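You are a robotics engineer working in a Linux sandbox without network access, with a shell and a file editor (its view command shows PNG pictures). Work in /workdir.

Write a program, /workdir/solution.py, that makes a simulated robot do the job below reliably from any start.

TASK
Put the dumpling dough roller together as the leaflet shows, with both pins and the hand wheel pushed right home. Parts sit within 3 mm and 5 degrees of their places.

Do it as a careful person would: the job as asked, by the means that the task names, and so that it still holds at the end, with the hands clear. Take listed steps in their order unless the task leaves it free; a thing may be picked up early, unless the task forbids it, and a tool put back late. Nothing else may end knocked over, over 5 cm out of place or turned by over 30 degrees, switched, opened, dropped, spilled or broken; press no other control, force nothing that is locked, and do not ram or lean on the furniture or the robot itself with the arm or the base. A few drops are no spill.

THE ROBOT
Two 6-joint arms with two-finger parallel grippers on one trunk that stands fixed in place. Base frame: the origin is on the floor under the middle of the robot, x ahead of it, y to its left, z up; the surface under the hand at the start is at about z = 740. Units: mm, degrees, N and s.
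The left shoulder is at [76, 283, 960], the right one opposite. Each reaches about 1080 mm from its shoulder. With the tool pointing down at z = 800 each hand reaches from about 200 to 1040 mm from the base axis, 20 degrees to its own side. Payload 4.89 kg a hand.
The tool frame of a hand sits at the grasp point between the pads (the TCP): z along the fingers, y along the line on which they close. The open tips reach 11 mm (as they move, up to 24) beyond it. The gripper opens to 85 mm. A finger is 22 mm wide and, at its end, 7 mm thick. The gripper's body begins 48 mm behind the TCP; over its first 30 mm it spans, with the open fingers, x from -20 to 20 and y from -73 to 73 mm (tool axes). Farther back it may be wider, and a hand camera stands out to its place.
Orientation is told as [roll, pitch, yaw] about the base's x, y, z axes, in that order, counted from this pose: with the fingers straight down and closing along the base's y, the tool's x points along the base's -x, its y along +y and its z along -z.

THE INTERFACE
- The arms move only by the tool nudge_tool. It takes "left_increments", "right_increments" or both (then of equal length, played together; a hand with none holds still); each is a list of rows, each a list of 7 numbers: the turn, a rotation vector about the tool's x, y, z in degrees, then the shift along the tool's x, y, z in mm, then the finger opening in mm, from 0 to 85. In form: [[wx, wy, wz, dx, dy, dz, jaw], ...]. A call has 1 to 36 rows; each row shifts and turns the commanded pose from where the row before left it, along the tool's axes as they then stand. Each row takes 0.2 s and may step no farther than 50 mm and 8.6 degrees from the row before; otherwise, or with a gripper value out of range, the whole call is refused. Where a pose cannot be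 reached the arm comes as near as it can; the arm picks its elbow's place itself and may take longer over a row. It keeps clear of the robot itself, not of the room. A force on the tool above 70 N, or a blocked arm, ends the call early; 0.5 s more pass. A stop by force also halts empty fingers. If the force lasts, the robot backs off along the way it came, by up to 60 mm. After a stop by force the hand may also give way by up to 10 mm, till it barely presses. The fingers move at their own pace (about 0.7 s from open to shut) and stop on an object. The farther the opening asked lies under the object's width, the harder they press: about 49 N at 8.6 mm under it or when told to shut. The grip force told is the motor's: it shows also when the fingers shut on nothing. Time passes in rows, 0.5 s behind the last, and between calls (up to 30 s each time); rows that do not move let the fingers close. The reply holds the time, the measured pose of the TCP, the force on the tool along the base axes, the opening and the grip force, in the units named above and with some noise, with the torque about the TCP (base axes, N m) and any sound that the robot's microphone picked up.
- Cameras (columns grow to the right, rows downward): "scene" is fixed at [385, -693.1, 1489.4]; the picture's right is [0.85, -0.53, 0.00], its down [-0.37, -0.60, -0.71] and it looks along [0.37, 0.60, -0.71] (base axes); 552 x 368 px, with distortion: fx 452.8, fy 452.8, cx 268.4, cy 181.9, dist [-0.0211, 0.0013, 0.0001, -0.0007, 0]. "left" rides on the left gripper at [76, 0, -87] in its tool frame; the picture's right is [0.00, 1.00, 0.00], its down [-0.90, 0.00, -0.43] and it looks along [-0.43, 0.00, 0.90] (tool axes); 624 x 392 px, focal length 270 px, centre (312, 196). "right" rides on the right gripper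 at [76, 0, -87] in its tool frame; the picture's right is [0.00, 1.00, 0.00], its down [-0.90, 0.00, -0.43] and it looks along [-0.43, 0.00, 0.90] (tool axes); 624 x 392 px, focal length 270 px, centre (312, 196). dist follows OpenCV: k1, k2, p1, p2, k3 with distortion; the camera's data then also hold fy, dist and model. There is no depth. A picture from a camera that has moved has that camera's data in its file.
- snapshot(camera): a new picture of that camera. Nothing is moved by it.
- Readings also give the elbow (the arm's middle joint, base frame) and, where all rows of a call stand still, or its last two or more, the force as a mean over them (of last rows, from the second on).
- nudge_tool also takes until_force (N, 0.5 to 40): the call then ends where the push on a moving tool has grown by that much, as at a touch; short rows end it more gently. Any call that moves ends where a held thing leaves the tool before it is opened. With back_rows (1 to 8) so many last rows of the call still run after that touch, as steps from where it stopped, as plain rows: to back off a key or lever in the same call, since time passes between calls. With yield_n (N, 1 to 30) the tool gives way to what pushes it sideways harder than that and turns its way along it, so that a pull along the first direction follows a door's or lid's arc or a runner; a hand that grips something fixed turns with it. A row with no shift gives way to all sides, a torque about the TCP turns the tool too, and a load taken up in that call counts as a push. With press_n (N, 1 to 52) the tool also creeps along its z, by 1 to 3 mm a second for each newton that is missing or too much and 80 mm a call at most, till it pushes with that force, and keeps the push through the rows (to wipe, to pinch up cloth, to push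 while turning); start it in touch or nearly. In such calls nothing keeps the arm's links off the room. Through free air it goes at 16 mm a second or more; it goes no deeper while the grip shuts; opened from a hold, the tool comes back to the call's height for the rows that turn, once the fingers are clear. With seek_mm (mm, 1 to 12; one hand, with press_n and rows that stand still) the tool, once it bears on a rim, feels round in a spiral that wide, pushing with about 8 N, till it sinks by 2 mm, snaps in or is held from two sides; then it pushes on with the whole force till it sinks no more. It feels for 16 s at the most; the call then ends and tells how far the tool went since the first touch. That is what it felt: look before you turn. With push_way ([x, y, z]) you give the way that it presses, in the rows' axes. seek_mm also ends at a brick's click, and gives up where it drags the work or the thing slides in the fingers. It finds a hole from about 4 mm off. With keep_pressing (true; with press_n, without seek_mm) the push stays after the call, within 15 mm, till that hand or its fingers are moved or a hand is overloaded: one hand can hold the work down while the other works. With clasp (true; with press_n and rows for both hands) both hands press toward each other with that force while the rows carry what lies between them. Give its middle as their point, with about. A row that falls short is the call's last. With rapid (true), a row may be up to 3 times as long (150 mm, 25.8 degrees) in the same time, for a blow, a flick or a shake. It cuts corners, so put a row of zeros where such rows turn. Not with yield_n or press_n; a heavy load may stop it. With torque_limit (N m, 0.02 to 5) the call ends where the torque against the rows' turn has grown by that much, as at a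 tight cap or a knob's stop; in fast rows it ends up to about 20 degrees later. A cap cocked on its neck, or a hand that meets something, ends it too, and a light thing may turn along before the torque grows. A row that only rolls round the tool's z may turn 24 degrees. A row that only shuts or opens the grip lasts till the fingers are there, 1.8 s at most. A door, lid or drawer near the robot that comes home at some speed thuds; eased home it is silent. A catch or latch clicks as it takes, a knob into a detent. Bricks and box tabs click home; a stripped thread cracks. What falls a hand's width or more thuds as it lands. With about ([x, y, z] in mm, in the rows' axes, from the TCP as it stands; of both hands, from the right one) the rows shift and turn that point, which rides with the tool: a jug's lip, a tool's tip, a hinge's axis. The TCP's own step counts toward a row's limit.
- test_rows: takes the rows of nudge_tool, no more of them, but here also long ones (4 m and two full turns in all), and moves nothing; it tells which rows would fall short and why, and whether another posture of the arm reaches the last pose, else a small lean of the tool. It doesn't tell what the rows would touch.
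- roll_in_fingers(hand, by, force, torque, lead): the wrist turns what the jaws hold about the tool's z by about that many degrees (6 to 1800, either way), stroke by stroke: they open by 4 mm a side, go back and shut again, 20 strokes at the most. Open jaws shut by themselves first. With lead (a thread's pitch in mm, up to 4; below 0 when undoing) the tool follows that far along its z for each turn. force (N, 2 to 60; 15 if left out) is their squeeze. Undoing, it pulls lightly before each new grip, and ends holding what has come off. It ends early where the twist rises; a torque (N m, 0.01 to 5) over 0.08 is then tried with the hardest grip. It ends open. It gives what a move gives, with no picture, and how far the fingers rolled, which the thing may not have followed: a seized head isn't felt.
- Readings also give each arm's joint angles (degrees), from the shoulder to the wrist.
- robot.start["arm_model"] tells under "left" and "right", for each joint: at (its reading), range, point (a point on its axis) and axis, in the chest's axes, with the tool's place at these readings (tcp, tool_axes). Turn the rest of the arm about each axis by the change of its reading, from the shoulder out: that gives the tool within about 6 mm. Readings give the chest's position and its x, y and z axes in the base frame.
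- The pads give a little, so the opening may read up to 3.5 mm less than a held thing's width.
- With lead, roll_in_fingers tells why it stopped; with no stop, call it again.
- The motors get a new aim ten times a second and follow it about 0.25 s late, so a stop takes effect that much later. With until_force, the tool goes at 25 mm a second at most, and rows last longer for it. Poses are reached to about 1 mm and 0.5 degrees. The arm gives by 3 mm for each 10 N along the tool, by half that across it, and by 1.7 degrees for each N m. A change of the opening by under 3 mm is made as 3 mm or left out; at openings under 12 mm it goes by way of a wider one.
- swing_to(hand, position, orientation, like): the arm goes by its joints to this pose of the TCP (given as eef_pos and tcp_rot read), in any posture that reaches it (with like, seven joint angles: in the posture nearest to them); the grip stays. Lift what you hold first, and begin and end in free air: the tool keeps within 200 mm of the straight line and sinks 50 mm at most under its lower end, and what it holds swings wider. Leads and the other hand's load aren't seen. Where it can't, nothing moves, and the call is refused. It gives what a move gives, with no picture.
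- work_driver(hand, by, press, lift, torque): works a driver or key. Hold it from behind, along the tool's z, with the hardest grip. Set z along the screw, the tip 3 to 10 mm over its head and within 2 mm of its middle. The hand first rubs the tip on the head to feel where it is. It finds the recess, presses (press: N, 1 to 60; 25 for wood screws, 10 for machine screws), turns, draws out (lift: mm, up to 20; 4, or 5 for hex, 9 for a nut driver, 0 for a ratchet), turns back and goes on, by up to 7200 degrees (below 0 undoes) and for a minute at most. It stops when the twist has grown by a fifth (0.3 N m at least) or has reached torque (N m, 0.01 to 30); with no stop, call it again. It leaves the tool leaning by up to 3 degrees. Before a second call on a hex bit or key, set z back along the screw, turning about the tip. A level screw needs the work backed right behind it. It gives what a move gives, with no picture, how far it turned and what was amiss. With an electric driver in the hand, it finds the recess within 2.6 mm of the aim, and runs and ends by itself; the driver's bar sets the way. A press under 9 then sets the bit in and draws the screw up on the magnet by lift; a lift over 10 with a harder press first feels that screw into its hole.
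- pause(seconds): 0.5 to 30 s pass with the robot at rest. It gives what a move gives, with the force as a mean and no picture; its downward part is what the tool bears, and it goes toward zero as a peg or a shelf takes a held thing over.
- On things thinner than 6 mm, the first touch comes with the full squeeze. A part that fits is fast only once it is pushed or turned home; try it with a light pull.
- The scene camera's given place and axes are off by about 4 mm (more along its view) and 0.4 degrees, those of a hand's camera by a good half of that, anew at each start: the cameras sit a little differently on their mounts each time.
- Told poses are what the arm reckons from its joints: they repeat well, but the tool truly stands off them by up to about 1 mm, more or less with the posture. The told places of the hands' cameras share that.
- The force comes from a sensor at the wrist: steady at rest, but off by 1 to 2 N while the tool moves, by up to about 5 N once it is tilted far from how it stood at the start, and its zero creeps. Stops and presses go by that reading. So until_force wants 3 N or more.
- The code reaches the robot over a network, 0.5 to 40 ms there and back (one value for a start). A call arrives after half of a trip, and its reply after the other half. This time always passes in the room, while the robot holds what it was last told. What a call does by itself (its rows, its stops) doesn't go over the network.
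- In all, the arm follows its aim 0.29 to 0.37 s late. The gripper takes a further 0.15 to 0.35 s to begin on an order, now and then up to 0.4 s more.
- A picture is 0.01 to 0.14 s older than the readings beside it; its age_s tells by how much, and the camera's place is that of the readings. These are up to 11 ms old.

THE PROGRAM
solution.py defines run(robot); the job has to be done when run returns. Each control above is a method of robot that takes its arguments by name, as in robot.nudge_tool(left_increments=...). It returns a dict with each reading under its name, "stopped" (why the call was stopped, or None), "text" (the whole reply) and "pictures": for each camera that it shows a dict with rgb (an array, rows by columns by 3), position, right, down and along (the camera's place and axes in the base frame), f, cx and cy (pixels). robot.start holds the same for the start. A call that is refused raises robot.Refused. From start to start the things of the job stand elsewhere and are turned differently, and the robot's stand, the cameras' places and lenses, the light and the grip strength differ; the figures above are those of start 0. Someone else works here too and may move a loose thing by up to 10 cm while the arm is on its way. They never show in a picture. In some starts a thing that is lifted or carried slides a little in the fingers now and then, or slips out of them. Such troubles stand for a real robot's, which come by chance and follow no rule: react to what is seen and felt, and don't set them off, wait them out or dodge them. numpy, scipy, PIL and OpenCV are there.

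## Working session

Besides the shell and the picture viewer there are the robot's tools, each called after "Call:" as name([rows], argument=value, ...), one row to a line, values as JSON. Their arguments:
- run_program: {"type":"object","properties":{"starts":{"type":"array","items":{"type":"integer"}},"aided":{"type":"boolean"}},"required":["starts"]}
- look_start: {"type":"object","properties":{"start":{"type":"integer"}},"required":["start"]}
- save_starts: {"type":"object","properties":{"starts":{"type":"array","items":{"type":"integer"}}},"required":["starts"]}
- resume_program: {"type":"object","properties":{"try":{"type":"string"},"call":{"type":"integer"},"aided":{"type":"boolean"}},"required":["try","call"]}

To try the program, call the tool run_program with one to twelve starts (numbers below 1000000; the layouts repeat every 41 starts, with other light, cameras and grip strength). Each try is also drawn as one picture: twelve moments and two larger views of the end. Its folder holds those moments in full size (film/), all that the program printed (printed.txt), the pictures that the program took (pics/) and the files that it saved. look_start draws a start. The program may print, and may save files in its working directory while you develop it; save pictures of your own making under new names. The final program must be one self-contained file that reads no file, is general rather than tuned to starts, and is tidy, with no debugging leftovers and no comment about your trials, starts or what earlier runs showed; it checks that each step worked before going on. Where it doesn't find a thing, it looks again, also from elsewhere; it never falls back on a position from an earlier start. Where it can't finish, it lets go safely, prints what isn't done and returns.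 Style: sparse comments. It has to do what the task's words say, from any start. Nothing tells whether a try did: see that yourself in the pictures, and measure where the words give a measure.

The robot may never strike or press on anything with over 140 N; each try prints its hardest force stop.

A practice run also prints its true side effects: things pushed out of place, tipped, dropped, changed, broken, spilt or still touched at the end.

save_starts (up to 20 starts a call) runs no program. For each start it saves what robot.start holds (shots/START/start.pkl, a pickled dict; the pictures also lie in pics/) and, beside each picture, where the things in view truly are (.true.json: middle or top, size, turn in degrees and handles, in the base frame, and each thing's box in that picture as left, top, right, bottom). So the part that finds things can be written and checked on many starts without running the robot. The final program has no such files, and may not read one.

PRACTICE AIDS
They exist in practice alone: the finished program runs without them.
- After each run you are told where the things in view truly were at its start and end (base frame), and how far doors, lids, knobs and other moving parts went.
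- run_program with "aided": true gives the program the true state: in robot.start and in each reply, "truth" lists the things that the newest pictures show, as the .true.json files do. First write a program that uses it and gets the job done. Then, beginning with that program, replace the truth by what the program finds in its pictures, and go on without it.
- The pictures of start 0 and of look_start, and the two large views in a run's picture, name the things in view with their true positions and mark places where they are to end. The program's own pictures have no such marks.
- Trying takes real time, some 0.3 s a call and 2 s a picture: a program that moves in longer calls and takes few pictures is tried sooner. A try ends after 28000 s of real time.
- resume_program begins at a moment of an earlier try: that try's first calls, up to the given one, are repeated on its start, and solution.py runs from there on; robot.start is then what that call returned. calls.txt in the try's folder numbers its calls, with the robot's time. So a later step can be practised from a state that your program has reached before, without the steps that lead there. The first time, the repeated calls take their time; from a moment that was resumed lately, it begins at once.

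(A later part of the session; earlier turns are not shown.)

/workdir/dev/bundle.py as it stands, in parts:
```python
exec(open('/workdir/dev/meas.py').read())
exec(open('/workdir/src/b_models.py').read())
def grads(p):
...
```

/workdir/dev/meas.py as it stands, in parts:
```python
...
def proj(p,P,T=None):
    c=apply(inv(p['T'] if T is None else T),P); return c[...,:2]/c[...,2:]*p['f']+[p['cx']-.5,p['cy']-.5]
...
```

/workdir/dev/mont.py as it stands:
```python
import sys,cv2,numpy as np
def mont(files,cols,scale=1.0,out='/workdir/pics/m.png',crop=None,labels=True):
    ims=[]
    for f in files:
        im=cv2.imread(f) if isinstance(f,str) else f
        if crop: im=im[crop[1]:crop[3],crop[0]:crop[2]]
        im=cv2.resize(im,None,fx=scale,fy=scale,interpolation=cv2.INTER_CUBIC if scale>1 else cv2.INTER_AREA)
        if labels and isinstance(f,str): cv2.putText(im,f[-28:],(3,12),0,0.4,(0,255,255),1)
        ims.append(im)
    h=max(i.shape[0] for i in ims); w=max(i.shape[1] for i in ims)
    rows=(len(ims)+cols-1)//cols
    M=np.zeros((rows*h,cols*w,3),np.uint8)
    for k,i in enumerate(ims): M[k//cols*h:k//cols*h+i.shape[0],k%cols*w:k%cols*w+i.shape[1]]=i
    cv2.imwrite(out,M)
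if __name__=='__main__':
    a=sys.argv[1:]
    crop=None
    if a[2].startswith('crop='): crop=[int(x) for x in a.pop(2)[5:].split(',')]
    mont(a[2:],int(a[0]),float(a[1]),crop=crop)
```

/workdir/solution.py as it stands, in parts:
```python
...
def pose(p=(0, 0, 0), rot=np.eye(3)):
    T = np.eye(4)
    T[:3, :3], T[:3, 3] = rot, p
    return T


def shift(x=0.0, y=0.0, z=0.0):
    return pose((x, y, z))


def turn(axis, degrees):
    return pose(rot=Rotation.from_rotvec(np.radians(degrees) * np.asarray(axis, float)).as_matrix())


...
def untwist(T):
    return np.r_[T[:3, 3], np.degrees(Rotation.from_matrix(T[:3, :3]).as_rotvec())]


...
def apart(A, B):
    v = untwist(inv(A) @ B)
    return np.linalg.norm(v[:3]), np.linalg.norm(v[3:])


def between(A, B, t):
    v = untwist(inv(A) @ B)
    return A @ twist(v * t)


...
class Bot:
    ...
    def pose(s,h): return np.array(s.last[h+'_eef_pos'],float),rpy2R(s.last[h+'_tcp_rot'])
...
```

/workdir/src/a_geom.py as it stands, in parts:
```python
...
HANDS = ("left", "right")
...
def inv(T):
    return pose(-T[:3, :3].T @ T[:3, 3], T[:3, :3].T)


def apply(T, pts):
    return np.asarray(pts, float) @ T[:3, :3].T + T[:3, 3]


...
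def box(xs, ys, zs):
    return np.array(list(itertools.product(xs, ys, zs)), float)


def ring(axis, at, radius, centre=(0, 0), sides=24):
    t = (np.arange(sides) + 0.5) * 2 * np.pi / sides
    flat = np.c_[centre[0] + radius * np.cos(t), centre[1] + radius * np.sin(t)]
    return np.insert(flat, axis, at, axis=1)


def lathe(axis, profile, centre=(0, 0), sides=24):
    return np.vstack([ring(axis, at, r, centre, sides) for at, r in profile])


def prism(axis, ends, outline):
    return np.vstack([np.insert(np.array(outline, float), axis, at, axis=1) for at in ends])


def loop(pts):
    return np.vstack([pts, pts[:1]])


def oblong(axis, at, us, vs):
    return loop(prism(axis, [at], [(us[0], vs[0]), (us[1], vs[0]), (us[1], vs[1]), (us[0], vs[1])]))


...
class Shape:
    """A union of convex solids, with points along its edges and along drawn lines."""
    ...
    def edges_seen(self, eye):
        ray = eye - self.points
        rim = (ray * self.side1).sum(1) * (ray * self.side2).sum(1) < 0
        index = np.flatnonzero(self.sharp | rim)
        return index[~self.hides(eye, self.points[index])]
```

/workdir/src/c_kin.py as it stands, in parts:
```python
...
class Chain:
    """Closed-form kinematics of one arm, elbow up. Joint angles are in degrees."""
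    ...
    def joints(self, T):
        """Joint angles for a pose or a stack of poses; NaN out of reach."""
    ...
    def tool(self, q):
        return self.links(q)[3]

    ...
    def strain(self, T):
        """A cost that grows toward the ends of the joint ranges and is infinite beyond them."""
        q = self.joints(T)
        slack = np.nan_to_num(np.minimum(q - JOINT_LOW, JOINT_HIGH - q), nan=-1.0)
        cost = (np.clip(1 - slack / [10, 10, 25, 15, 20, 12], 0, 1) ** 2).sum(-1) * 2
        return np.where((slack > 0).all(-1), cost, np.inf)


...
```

View /workdir/pics/m.png

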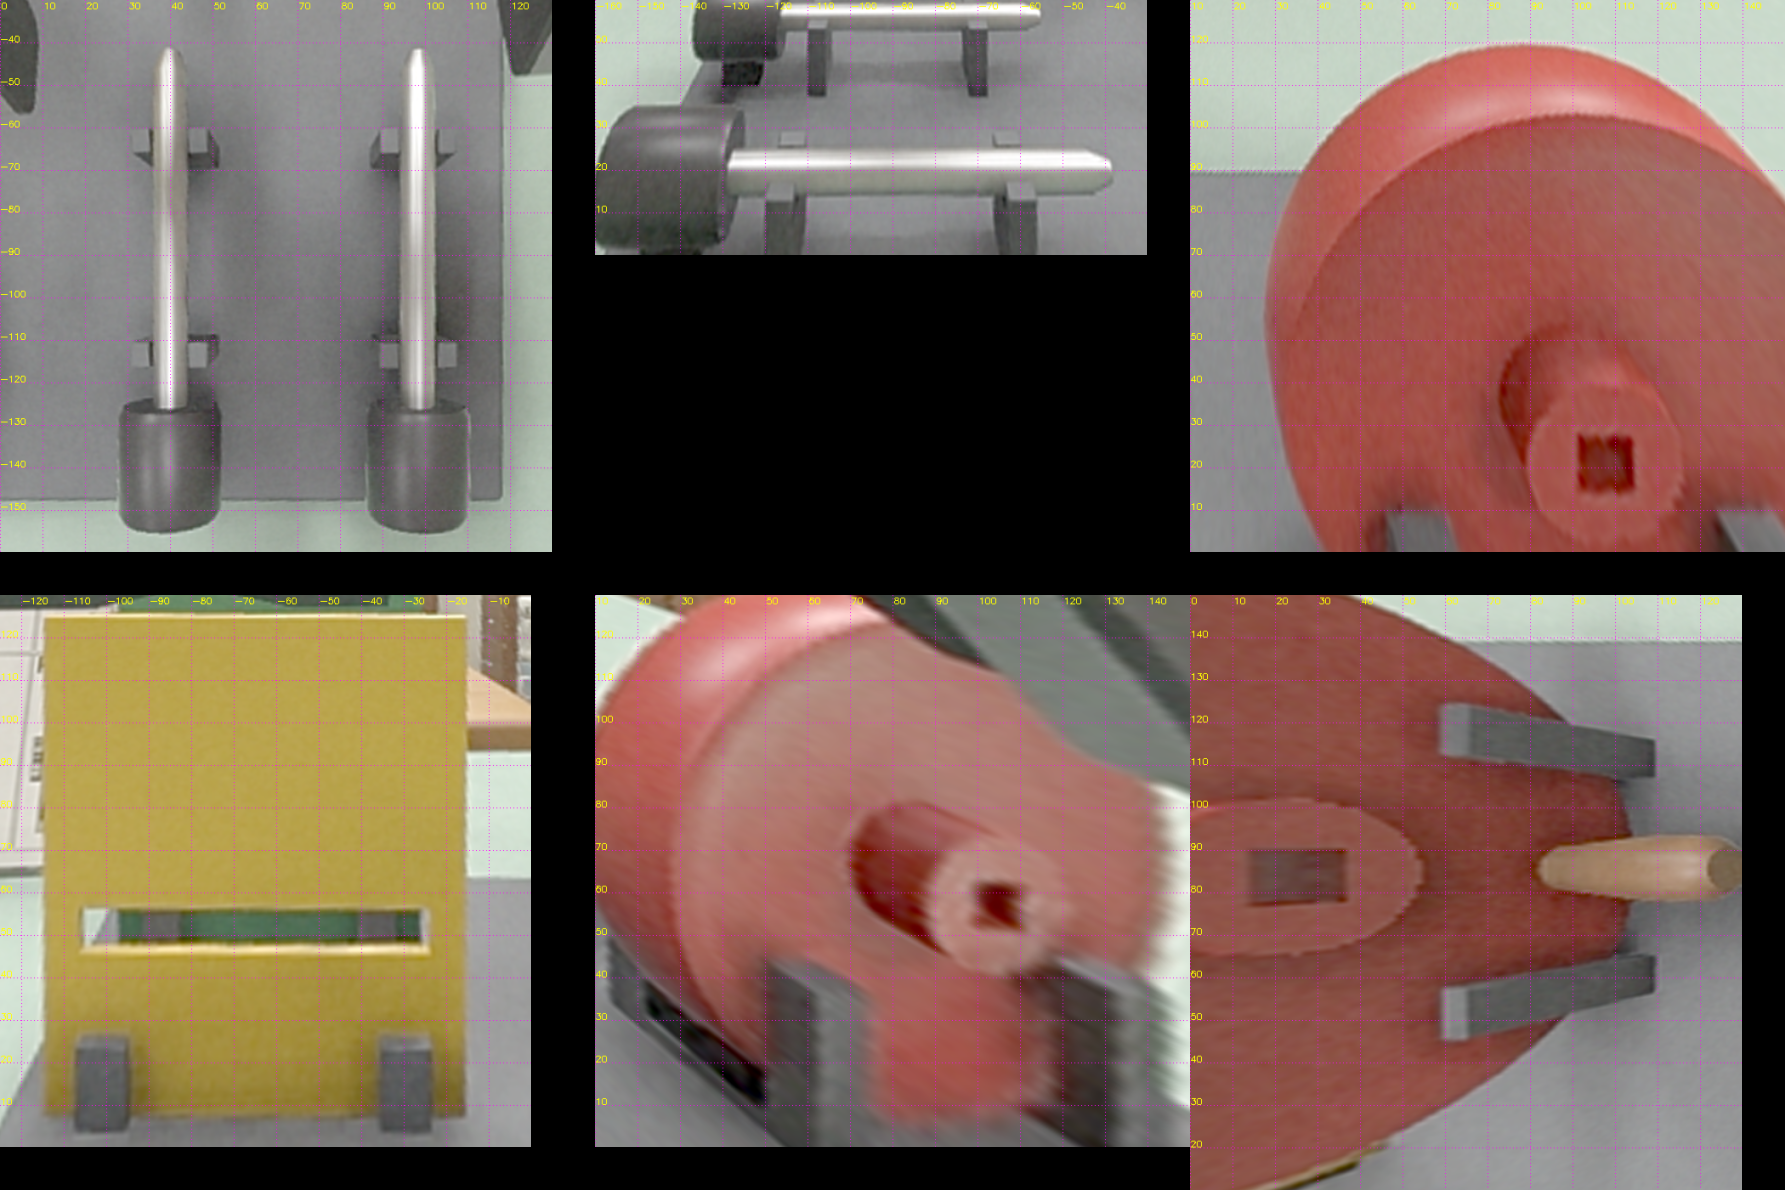

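```bash
cd /workdir; cat > src/b_models.py <<'E'


# ---------------------------------------------------------------- the parts, each turned as it is built in
# Frame axes: x toward the hand wheel, y away from the label, z up.

def frame_shape():
    solids = [box((-70, 70), (-75, 75), (0, 8))]
    solids += [box((-70, 70), (s * 30.5, s * 75), (8, 11)) for s in (-1, 1)]
    lines = [oblong(2, 11.0, (-45, 45), (-72, -42.3))]
    for sx in (-1, 1):
        solids.append(box((sx * 43.2, sx * 70), (-30.5, 30.5), (8, 11)))
        solids.append(box((sx * 47.3, sx * 65), (-37.9, 37.9), (11, 50)))
        solids.append(box((sx * 47.3, sx * 65), (-16.75, 16.75), (50, 55.7)))
        for sy in (-1, 1):
            solids.append(box((sx * 51, sx * 65), (sy * 16.75, sy * 37.9), (50, 146.7)))
            solids.append(box((sx * 47.3, sx * 51), (sy * 16.75, sy * 27.2), (50, 146.7)))
            solids.append(box((sx * 47.3, sx * 51), (sy * 33, sy * 37.9), (50, 146.7)))
            lines += [loop(ring(1, sy * y, 4.8, (sx * 56.2, 134.8), 10)) for y in (16.75, 37.9)]
    return Shape(solids, lines)


def block_shape(height, seats, hole=None):
    """Seats: -1 for a half-round seat below, 1 for one on top."""
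    h = height / 2
    solids = [box((-12.4, 12.4), (s * 7.5, s * 15.9), (-h, h)) for s in (-1, 1)]
    solids += [box((sx * 9.9, sx * 12.4), (sy * 15.9, sy * 20.8), (-h, h)) for sx in (-1, 1) for sy in (-1, 1)]
    arc = np.radians([0, 36, 72, 108, 144, 180])
    for a, b in zip(arc, arc[1:]):
        solids.append(prism(0, (-12.4, 12.4), [(7.5 * np.cos(t), s * (h - 7.5 * np.sin(t) * (s in seats)))
                                               for t in (a, b) for s in (-1, 1)]))
    lines = [loop(ring(1, y, 4.9, (0, hole), 10)) for y in (-15.9, 15.9) if hole is not None]
    return Shape(solids, lines, spacing=2.0)


def roller_shape(square):
    solids = [lathe(0, [(-41.6, 21), (41.6, 21)], sides=32), lathe(0, [(-82, 20.5), (-72, 20.5)]),
              lathe(0, [(-72, 7), (-41.6, 7)], sides=16), lathe(0, [(41.6, 7), (74.5 if square else 70, 7)], sides=16)]
    if square:
        solids.append(np.vstack([box((74.5, 97.5), (-5, 5), (-5, 5)), box([100], (-3.5, 3.5), (-3.5, 3.5))]))
    return Shape(solids)


def pin_shape():
    return Shape([lathe(1, [(-54.5, 11.7), (-28.5, 11.7)]), lathe(1, [(-28.5, 4), (47, 4), (54.5, 2)], sides=16)], spacing=2.0)


def tray_shape():
    def outline(z, inset):
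        x, y = 42.5 - inset, 29 - inset
        return [(x, y, z), (-x, y, z), (-x, -y, z), (x, -y, z)]

    rims = np.array([outline(-12, 1.2), outline(11, 0), outline(11, 2.5), outline(-12, 3.7)])
    walls = [rims[:, [k, k - 1]].reshape(-1, 3) for k in range(4)]
    return Shape(walls + [np.array(outline(-12, 3.7) + outline(-10, 3.6))])


def plate_shape(window):
    lo, hi = window
    return Shape([box((-50, 50), (-2, 2), (-59, lo)), box((-50, 50), (-2, 2), (hi, 59))]
                 + [box((s * 41, s * 50), (-2, 2), (lo, hi)) for s in (-1, 1)])


def wheel_shape():
    handle = lathe(0, [(7.4, 5.8), (42, 8.8), (48.5, 8), (51.5, 5)], (0, -43), 16)
    hole = [oblong(0, x, (-5.5, 5.5), (-5.5, 5.5)) for x in (-10.5, 10.5)]
    return Shape([lathe(0, [(-4.5, 59.5), (7.4, 59.5)], sides=48), lathe(0, [(-10.5, 15), (10.5, 15)]), handle], hole)


def board_shape(holders=()):
    return Shape([box((-125, 125), (-155, 155), (0, 7))]
                 + [box((x - dx, x + dx), (y - dy, y + dy), (7, top)) for x, y, dx, dy, top in holders], spacing=6.0)


ROLLER_HOLDERS = [(x, y, 4, 13, 37) for x in (-60, 42) for y in (35, 115)]
OTHER_HOLDERS = ([(x, y, 9, 3, 27) for x in (40, 98) for y in (-113, -63.5)]
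                 + [(x, y, 6, 7.5, 27) for x in (-100, -30) for y in (0, 90)] + [(55, y, 13, 6, 47) for y in (52, 118)])
SHAPES = {"frame": frame_shape(), "tray": tray_shape(), "low": block_shape(16, [1]),
          "tall": block_shape(44, [-1, 1]), "drilled": block_shape(30, [-1], 3.8),
          "square": roller_shape(True), "plain": roller_shape(False), "pin": pin_shape(),
          "yellow": plate_shape((-20.5, -9.7)), "green": plate_shape((-29.5, -0.8)), "wheel": wheel_shape(),
          "board": board_shape(), "left board": board_shape(ROLLER_HOLDERS), "right board": board_shape(OTHER_HOLDERS)}
E
cat > dev/ov.py <<'E'
exec(open('/workdir/dev/meas.py').read())
exec(open('/workdir/src/b_models.py').read())
def overlay(p,T,objs,k=3,crop=None,gamma=.6):
    im=cv2.resize((255*(p['rgb'][...,::-1]/255.)**gamma).astype(np.uint8),None,fx=k,fy=k,interpolation=cv2.INTER_CUBIC)
    eye=T[:3,3]
    for kind,O in objs:
        S=SHAPES[kind]; idx=S.edges_seen(apply(inv(O),eye)); W=apply(O,S.points[idx]); tn=S.tangents[idx]@O[:3,:3].T
        ok=apply(inv(T),W)[:,2]>30
        for a,b in zip(proj(p,W[ok]-tn[ok]*.8,T),proj(p,W[ok]+tn[ok]*.8,T)):
            if abs(a).max()<2000: cv2.line(im,tuple(((a+.5)*k*8-4).astype(int)),tuple(((b+.5)*k*8-4).astype(int)),(255,0,255),1,cv2.LINE_AA,3)
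    return im if crop is None else im[crop[1]*k:crop[3]*k,crop[0]*k:crop[2]*k]
E
cat > /tmp/h.py <<'E'
exec(open('/workdir/dev/ov.py').read())
P,objs,cal,per=pickle.load(open('/workdir/dev/b22s.pkl','rb'))
O=[(o[0],o[1]) for o in objs[1:-2]]+[('left board',objs[-2][1]),('right board',objs[-1][1])]
mont([overlay(P[j],P[j]['Tc'],O,2,(150,10,480,260)) for j in [11,13,15,16,17,18,19+10,19+11,19+15]],3,0.85)
E
python3 /tmp/h.py
```

```text
(no output)
```

View /workdir/pics/m.png

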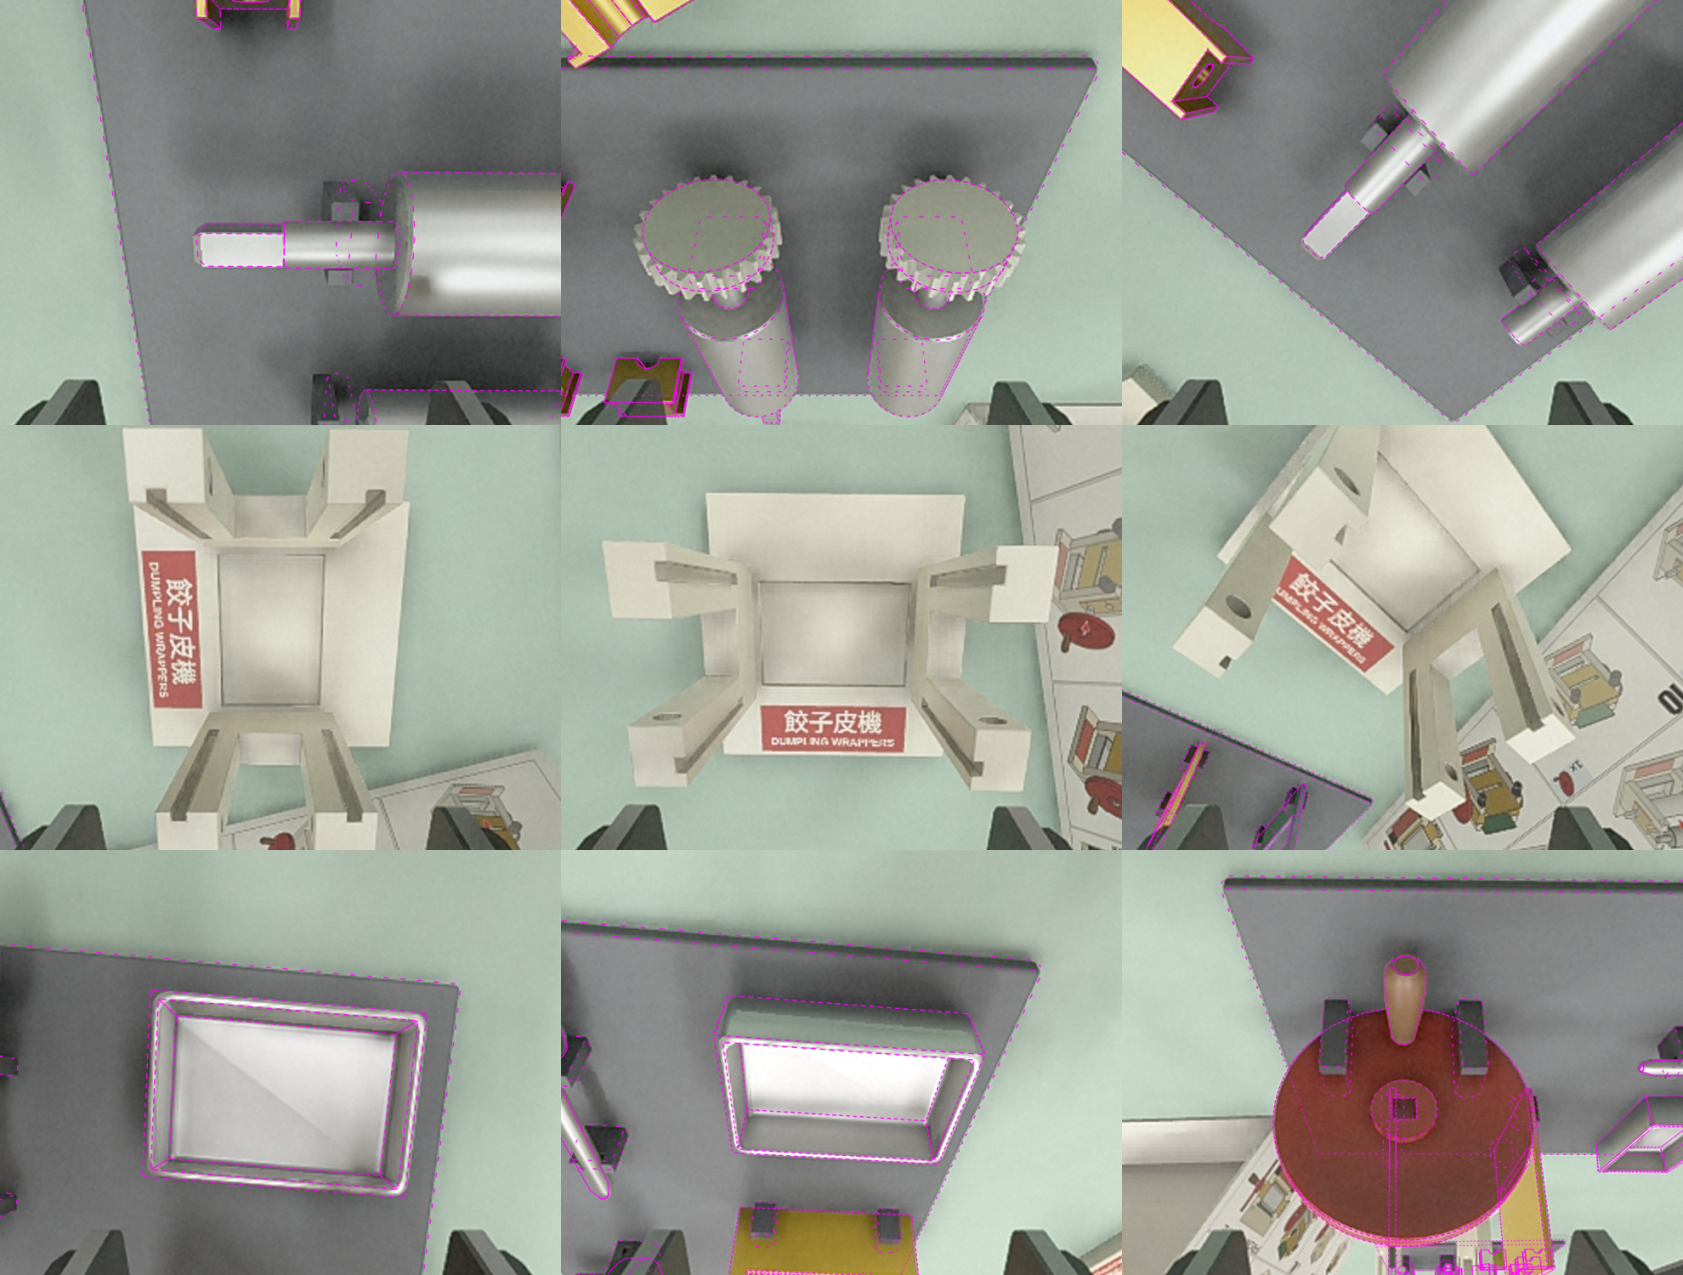

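```bash
cd /workdir; sed -i 's/for x in (-60, 42) for y/for x in (-63, 45.5) for y/' src/b_models.py; cat > dev/truth.py <<'E'
import json
KN={'dough roller frame':'frame','low bearing block':'low','tall bearing block':'tall','drilled bearing block':'drilled','locking pin':'pin','square-ended roller shaft':'square','plain roller shaft':'plain','red hand wheel':'wheel','flour tray':'tray','yellow guard plate':'yellow','green outlet plate':'green','grey parts board':'board'}
def truth(s):
    out=[];seen=set()
    for ss in (s%41,s%41+41):
        if ss>43: continue
        for c in ['scene','left','right']:
            for t in json.load(open(f'/workdir/shots/{ss}/pics/000_{c}.true.json'))['things']:
                k=(t['name'],tuple(t['centre']))
                if k in seen: continue
                seen.add(k); t['kind']=KN.get(t['name'],t['name']); out.append(t)
    return out
E
python3 - <<'E'
import sys; sys.path.insert(0,'/workdir/dev')
from truth import *
import collections
print(collections.Counter(t['kind'] for s in range(41) for t in truth(s)))
for s in range(41):
    T=truth(s); o=f'{s}:'
    for t in T:
        c=[int(v) for v in t['centre']]
        if t['kind']=='frame': o+=f" F{c[:2]} {t['yaw']:.0f}"
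    for t in T:
        c=[int(v) for v in t['centre']]
        if t['kind']=='wheel': o+=f" W{c} {t['yaw']:.0f} t{t['tilt']}"
        if t['kind'] not in KN.values(): o+=f" {t['kind'][:8]}{c[:2]} {t['yaw']:.0f}"
        if t['kind'] in('low','tall','drilled') and t['tilt']>12: o+=f" {t['kind']}{c} t{t['tilt']} {t['foot_top_z']}"
    print(o.replace(', ',','))
E
```

```text
Counter({'low': 82, 'tall': 82, 'drilled': 82, 'pin': 82, 'board': 44, 'frame': 41, 'square': 41, 'plain': 41, 'wheel': 41, 'tray': 41, 'yellow': 41, 'green': 41})
0: F[745,51] -112 low[708,469,754] t16 [740.0,769.0] W[938,-235,753] 161 t114
1: F[676,51] 9 tall[666,494,753] t90 [740.0,765.0] drilled[689,207,760] t14 [740.0,779.0] W[891,-286,753] 162 t114
2: F[810,31] 91 W[947,-336,796] -1 t11
3: F[750,-53] -67 W[944,-377,753] -175 t114
4: F[798,-36] -88 W[864,-379,806] -89 t0
5: F[819,-33] -107 low[782,419,754] t15 [740.0,768.0] W[1048,-392,753] 167 t114
6: F[691,-98] -169 tall[734,304,753] t90 [740.0,765.0] W[732,-529,806] -92 t0
7: F[703,-105] -75 W[701,-455,806] -61 t0
8: F[688,-85] -48 low[736,374,753] t13 [740.0,766.0] W[730,-414,806] -90 t0
9: F[790,73] -61 W[1001,-286,771] -162 t90
10: F[763,-146] 14 W[780,-464,806] -90 t0
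11: F[854,-97] -19 W[880,-464,806] -90 t0
12: F[687,-73] -170 low[597,371,753] t25 [740.0,766.0] W[730,-427,806] -92 t0
13: F[896,-83] 116 drilled[685,157,760] t14 [740.0,779.0] W[986,-407,806] 67 t0
14: F[799,-16] -93 tall[770,453,753] t90 [740.0,765.0] W[874,-389,806] -90 t0
15: F[790,9] -162 low[826,477,752] t19 [740.0,763.0] drilled[743,199,758] t18 [740.0,776.0] W[757,-335,806] 9 t0
16: F[797,-60] -116 W[830,-435,806] -92 t0
17: F[808,-29] 160 W[987,-264,753] -137 t114
18: F[742,90] 95 drilled[541,263,760] t14 [740.0,779.0] tall[641,505,753] t90 [740.0,765.0] W[780,-314,806] -90 t0
19: F[763,13] -77 W[852,-319,806] 7 t0
20: F[833,-14] -74 low[812,435,752] t18 [740.0,763.0] W[844,-370,806] -22 t0
21: F[807,-32] 33 drilled[818,85,753] t90 [740.0,765.0] W[912,-363,799] 152 t0
22: F[710,-66] -16 W[723,-469,806] -94 t0
23: F[664,44] -89 low[673,524,753] t18 [740.0,765.0] W[891,-239,753] 133 t114
24: F[671,68] 10 low[709,523,753] t14 [740.0,766.0] W[730,-264,806] -90 t0
25: F[749,-43] -57 tall[755,423,766] t14 [740.0,793.0] W[780,-408,806] -91 t0
26: F[670,-44] -90 W[803,-467,806] -44 t0
27: F[745,-50] -90 drilled[583,160,760] t14 [740.0,779.0] W[798,-439,806] -88 t0
28: F[758,-27] -93 low[725,376,752] t16 [740.0,764.0] W[950,-534,753] 172 t114
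29: F[702,26] -84 low[779,471,754] t16 [740.0,768.0] W[859,-322,806] 8 t0
30: F[762,26] -85 W[974,-269,771] -149 t90
31: F[731,-140] 91 tall[692,323,767] t14 [740.0,793.0] W[858,-402,806] 18 t0
32: F[750,-51] 107 W[780,-414,806] -90 t0
33: F[805,-23] -88 low[810,427,752] t21 [740.0,764.0] W[866,-427,806] -7 t0
34: F[645,-100] -90 W[726,-439,806] -99 t0
35: F[854,-175] -95 tall[900,303,753] t90 [740.0,765.0] drilled[833,-3,758] t18 [740.0,776.0] W[913,-529,806] -89 t0
36: F[795,0] -90 low[792,421,753] t19 [740.0,767.0] W[847,-383,806] -90 t0
37: F[845,-50] -90 low[1007,315,753] t14 [740.0,767.0] tall[848,404,753] t90 [740.0,765.0] W[930,-414,806] -90 t0
38: F[743,12] 160 tall[692,425,767] t15 [740.0,794.0] W[772,-407,806] -93 t0
39: F[746,-23] 12 drilled[712,154,760] t16 [740.0,781.0] W[777,-377,806] -90 t0
40: F[697,38] -90 low[765,483,752] t19 [740.0,763.0] tall[658,504,753] t90 [740.0,765.0] W[804,-344,806] -103 t0
```

```bash
cd /workdir; df -h . | tail -1; python3 - <<'E'
import pickle,cv2,numpy as np,json
r=pickle.load(open('runs/009_start22/snap001.pkl','rb'))
im=cv2.imread('runs/009_start22/pics/005_left.png')[...,::-1]
print(np.abs(im.astype(int)-r['pictures']['left']['rgb']).max(), open('runs/009_start22/pics/005_left.json').read()[:600])
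s=pickle.load(open('shots/3/start.pkl','rb'))
print(s.keys())
print(json.dumps(s['arm_model']['left'])[:1500])
E
head -8 runs/009_start22/calls.txt | cut -c1-200
```

```text
/dev/vda        252G  1.7G   80G   3% /
0 {"position": [526.7, 315.5, 888.8], "right": [-0.0015, 1.0, 0.0016], "down": [0.9902, 0.0012, 0.1397], "along": [0.1397, 0.0018, -0.9902], "f": 270.5, "cx": 312.0, "cy": 196.0, "age_s": 0.023}
dict_keys(['stopped', 'text', 'time', 'left_eef_pos', 'left_tcp_rot', 'left_wrist_force', 'left_torque', 'left_width', 'left_gripper_force', 'left_joint angles', 'left_elbow', 'right_eef_pos', 'right_tcp_rot', 'right_wrist_force', 'right_torque', 'right_width', 'right_gripper_force', 'right_joint angles', 'right_elbow', 'chest position', 'chest axes', 'pictures', 'arm_model'])
{"at": [3.38, -5.69, 0.0, 104.95, 99.25, 90.04, 3.33], "range": [[-170.0, 170.0], [-95.0, 112.0], [0.0, 0.0], [2.0, 164.0], [-66.0, 273.0], [-170.0, 170.0], [-175.0, 175.0]], "point": [[60.0, 420.0, 0.0], [51.9, 282.2, 0.0], [51.9, 282.2, 0.0], [17.5, 415.5, 422.9], [403.7, 392.7, 359.8], [396.2, 265.9, 359.8], [496.0, 260.1, 259.8]], "axis": [[0.0, 0.0, -1.0], [0.059, 0.9983, 0.0], [0.0, 0.0, 0.0], [0.059, 0.9983, 0.0], [-0.059, -0.9983, 0.0], [0.9983, -0.059, -0.0003], [0.0002, -0.0006, 1.0]], "slides": [false, false, false, false, false, false, false], "tcp": [496.0, 260.2, 117.8], "tool_axes": [[-1.0, 0.0009, 0.0002], [0.0009, 1.0, 0.0006], [-0.0002, 0.0006, -1.0]]}
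1 2.5 s nudge_tool
2 5.4 s nudge_tool
3 6.5 s pause
4 6.5 s snapshot
5 10.4 s nudge_tool
6 11.5 s pause
7 11.5 s snapshot
8 15.2 s nudge_tool
```

```bash
cd /workdir; cat > src/d_arm.py <<'E'


class Arm:
    """One arm. `aim` is where its tool stands when nothing pushes on it; rows are reckoned from there."""

    def __init__(self, robot, hand):
        self.robot, self.hand = robot, hand
        self.side = 1 if hand == "left" else -1
        self.chain = Chain(np.add(robot.start["chest position"], (60, 420 * self.side, 0)))
        self.mount = np.eye(4)
        self.read(robot.start)
        self.aim, self.jaw, self.load = self.pose, 85.0, None

    def read(self, reply):
        def get(name):
            return np.array(reply[f"{self.hand}_{name}"], float)

        self.pose = pose(get("eef_pos"), Rotation.from_euler("xyz", get("tcp_rot"), degrees=True).as_matrix()) @ DOWN
        self.force, self.width, self.stopped = get("wrist_force"), float(get("width")), reply["stopped"]

    def go(self, *poses, jaw=None, step=45.0, rest=1, free=True, **options):
        """Moves along straight lines through the poses. False where the move was stopped or fell short."""
        self.jaw = float(np.clip(self.jaw if jaw is None else jaw, 0, 85))
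        track = [self.aim]
        for goal in poses:
            start = track[-1]
            mm, degrees = apart(start, goal)
            n = int(max(mm / step, degrees / min(8.0, step / 3))) + 1
            track += [between(start, goal, (k + 1) / n) for k in range(n)]
        if poses and apart(*track[-2:])[0] > 15:
            track.insert(-1, between(*track[-2:], 0.75))
        track += track[-1:] * rest
        for k in range(0, len(track) - 1, 36):
            part = track[k:k + 37]
            rows = [np.r_[np.roll(untwist(inv(a) @ b), 3), self.jaw].tolist() for a, b in zip(part, part[1:])]
            self.read(self.robot.nudge_tool(**{f"{self.hand}_increments": rows}, **options))
            mm, degrees = apart(part[-1], self.pose)
            if self.stopped or free and (mm > 15 or degrees > 6):
                self.aim = self.pose
                return False
        self.aim = track[-1]
        if free:
            self.aim = between(self.aim, self.pose, 0.5 if mm < 1.5 and degrees < 1 else 1)
        return True

    def sweep(self, start, goal):
        """The poses on the way that turns every joint evenly."""
        a, b = self.chain.joints(start), self.chain.joints(goal)
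        if not np.isfinite(a + b).all():
            return [between(start, goal, t) for t in np.linspace(0, 1, 12)[1:]]
        n = int(max(apart(start, goal)[0] / 36, np.abs(a - b).max() / 7, apart(start, goal)[1] / 7)) + 1
        return [self.chain.tool(q) for q in np.linspace(a, b, n + 1)[1:-1]] + [goal]
E
cat > dev/hook.py <<'E'


class _Log:
    def __init__(s, r): s.r, s.start, s.Refused, s.log = r, r.start, r.Refused, []; s.put('start', {}, r.start)
    def put(s, n, kw, rep):
        import pickle
        rep = dict(rep, pictures={c: {k: v for k, v in p.items() if k != 'rgb'} for c, p in (rep.get('pictures') or {}).items()})
        with open('log.pkl', 'ab') as f: pickle.dump((n, kw, rep), f)
    def __getattr__(s, n):
        def call(**kw):
            rep = getattr(s.r, n)(**kw); s.put(n, kw, rep); return rep
        return call
_run = run
def run(robot):
    _run(_Log(robot))
E
cat > dev/build.py <<'E'
import sys,glob
def source(main=None):
    fs=sorted(glob.glob('/workdir/src/*.py'))
    return ''.join(open(f).read() for f in fs)+(open(main).read() if main else '')
if __name__=='__main__':
    a=sys.argv[1:]
    s=source(a[1] if len(a)>1 else None)
    if a and a[0]=='dev': s+=open('/workdir/dev/hook.py').read()
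    compile(s,'solution.py','exec'); open('/workdir/solution.py','w').write(s); print(s.count('\n'),'lines')
E
cat > dev/env.py <<'E'
import os; os.environ['OMP_NUM_THREADS']=os.environ['OPENBLAS_NUM_THREADS']='1'
import sys,glob,pickle,time,json
sys.path.insert(0,'/workdir/dev')
for _f in sorted(glob.glob('/workdir/src/*.py')): exec(compile(open(_f).read(),_f,'exec'))
from mont import mont
from truth import truth,KN
np.set_printoptions(precision=2,suppress=True,linewidth=170)
def rundir(run): return sorted(glob.glob(f'/workdir/runs/{run}*'))[-1]
def loadlog(run):
    d=rundir(run); out=[]
    with open(d+'/log.pkl','rb') as f:
        while True:
            try: out.append(pickle.load(f))
            except EOFError: break
    files=[f for f in sorted(glob.glob(d+'/pics/*.png'),key=lambda f:int(f.split('/')[-1].split('_')[0])) if '/000_' not in f]
    for n,kw,rep in out:
        for c,p in rep['pictures'].items():
            p['file']=f'{d}/pics/000_{c}.png' if n=='start' else files.pop(0)
    return out
def withrgb(p): return dict(p,rgb=cv2.imread(p['file'])[...,::-1].copy())
E
cat > /tmp/cov.py <<'E'
exec(open('/workdir/dev/env.py').read())
SURVEY=[(470,130,0,0),(470,440,0,0),(740,470,0,8),(640,330,90,0),(660,30,90,0),(680,340,-90,0),(680,620,-90,0),(740,160,-10,12)]
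def sp(side,x,y,yaw,pitch): 
    R=turn(Z,yaw*side)@turn(Y,-pitch)@DOWN
    return shift(x,y*side,1130)@R@shift(*-CAMERA[:3,3])
gx,gy=np.meshgrid(np.arange(360,1101,60),np.arange(-660,661,60),indexing='ij'); G=np.stack([gx,gy,0*gx+760],-1).reshape(-1,3); cnt=np.zeros(len(G),int)
for side in (1,-1):
    ch=Chain((60,420*side,960))
    for v in SURVEY:
        T=sp(side,*v); c=apply(inv(T@CAMERA),G); uv=c[:,:2]/c[:,2:]*270.5+[312,196]
        cnt+=(uv[:,0]>20)&(uv[:,0]<604)&(uv[:,1]>10)&((uv[:,1]<225)|((abs(uv[:,0]-312)<85)&(uv[:,1]<340)))
        if side==1: print(v,T[:3,3],ch.joints(T),ch.strain(T))
print(cnt.reshape(gx.shape)[::-1,::-1])
E
python3 /tmp/cov.py
```

```text
(470, 130, 0, 0) [ 546.  130. 1043.] [ 17.13   9.37  94.55 103.92  90.    17.13] 0.0
(470, 440, 0, 0) [ 546.  440. 1043.] [-18.35  -1.58 106.32 104.75  90.   -18.35] 0.0
(740, 470, 0, 8) [ 827.37  470.   1054.42] [-14.4   33.3   61.77 102.82  88.02 -14.26] 0.0
(640, 330, 90, 0) [ 640.  406. 1043.] [-11.97  11.29  92.25 103.53  90.    78.03] 0.0
(660, 30, 90, 0) [ 660.  106. 1043.] [ 16.21  24.53  74.51  99.04  90.   106.21] 0.0
(680, 340, -90, 0) [ 680.  264. 1043.] [  2.02  19.29  81.91 101.19  90.   -87.98] 0.0
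(680, 620, -90, 0) [ 680.  544. 1043.] [ -23.55   18.33   83.21  101.54   90.   -113.55] 0.0
(740, 160, -10, 12) [ 831.02  143.95 1060.7 ] [ 10.3   39.07  52.88 103.95  90.06   0.29] 0.0
[[0 1 3 3 3 2 1 3 3 2 2 2 2 2 3 3 1 2 3 3 3 1 0]
 [2 2 4 4 4 3 3 5 5 5 4 4 4 5 5 5 3 3 4 4 4 2 2]
 [2 3 5 5 5 6 7 6 6 6 5 6 5 6 6 6 7 6 5 5 5 3 2]
 [2 3 4 5 5 5 6 6 6 6 5 6 5 6 6 6 6 5 5 5 4 3 2]
 [2 2 4 5 5 5 5 6 7 8 4 6 4 8 7 6 5 5 5 5 4 2 2]
 [3 3 4 5 5 6 6 7 7 8 6 8 6 8 7 7 6 6 5 5 4 3 3]
 [2 2 3 4 4 5 4 4 5 6 4 6 4 6 5 4 4 5 4 4 3 2 2]
 [3 3 4 5 5 6 7 6 6 7 6 8 6 7 6 6 7 6 5 5 4 3 3]
 [3 3 4 5 5 6 6 6 6 7 6 6 6 7 6 6 6 6 5 5 4 3 3]
 [3 3 3 5 5 6 6 6 6 7 6 6 6 7 6 6 6 6 5 5 3 3 3]
 [2 2 3 4 4 4 4 4 5 5 3 4 3 5 5 4 4 4 4 4 3 2 2]
 [2 2 3 3 4 4 4 4 5 5 3 4 3 5 5 4 4 4 4 3 3 2 2]
 [1 1 2 2 2 2 2 2 2 2 1 2 1 2 2 2 2 2 2 2 2 1 1]]
```

```bash
cd /workdir; cat > /tmp/main.py <<'E'

SURVEY=[(470,440,0,0),(680,620,-90,0),(740,470,0,15),(640,330,90,0),(660,30,90,0),(740,160,-10,15),(680,340,-90,0),(450,130,0,0)]
def run(robot):
    arms=[Arm(robot,h) for h in HANDS]
    def park(a): a.go(*a.sweep(a.aim,shift(450,520*a.side,1060)@DOWN))
    park(arms[1])
    for a in arms:
        for x,y,yaw,pitch in SURVEY:
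            T=shift(x,y*a.side,1130)@turn(Z,yaw*a.side)@turn(Y,-pitch)@DOWN@shift(*-CAMERA[:3,3])
            if not a.go(*a.sweep(a.aim,T)): print('short',a.stopped)
            robot.snapshot(camera=a.hand)
            if x==470: robot.pause(seconds=1); robot.snapshot(camera=a.hand)
        park(a)
E
python3 dev/build.py dev /tmp/main.py
```

```text
413 lines
```

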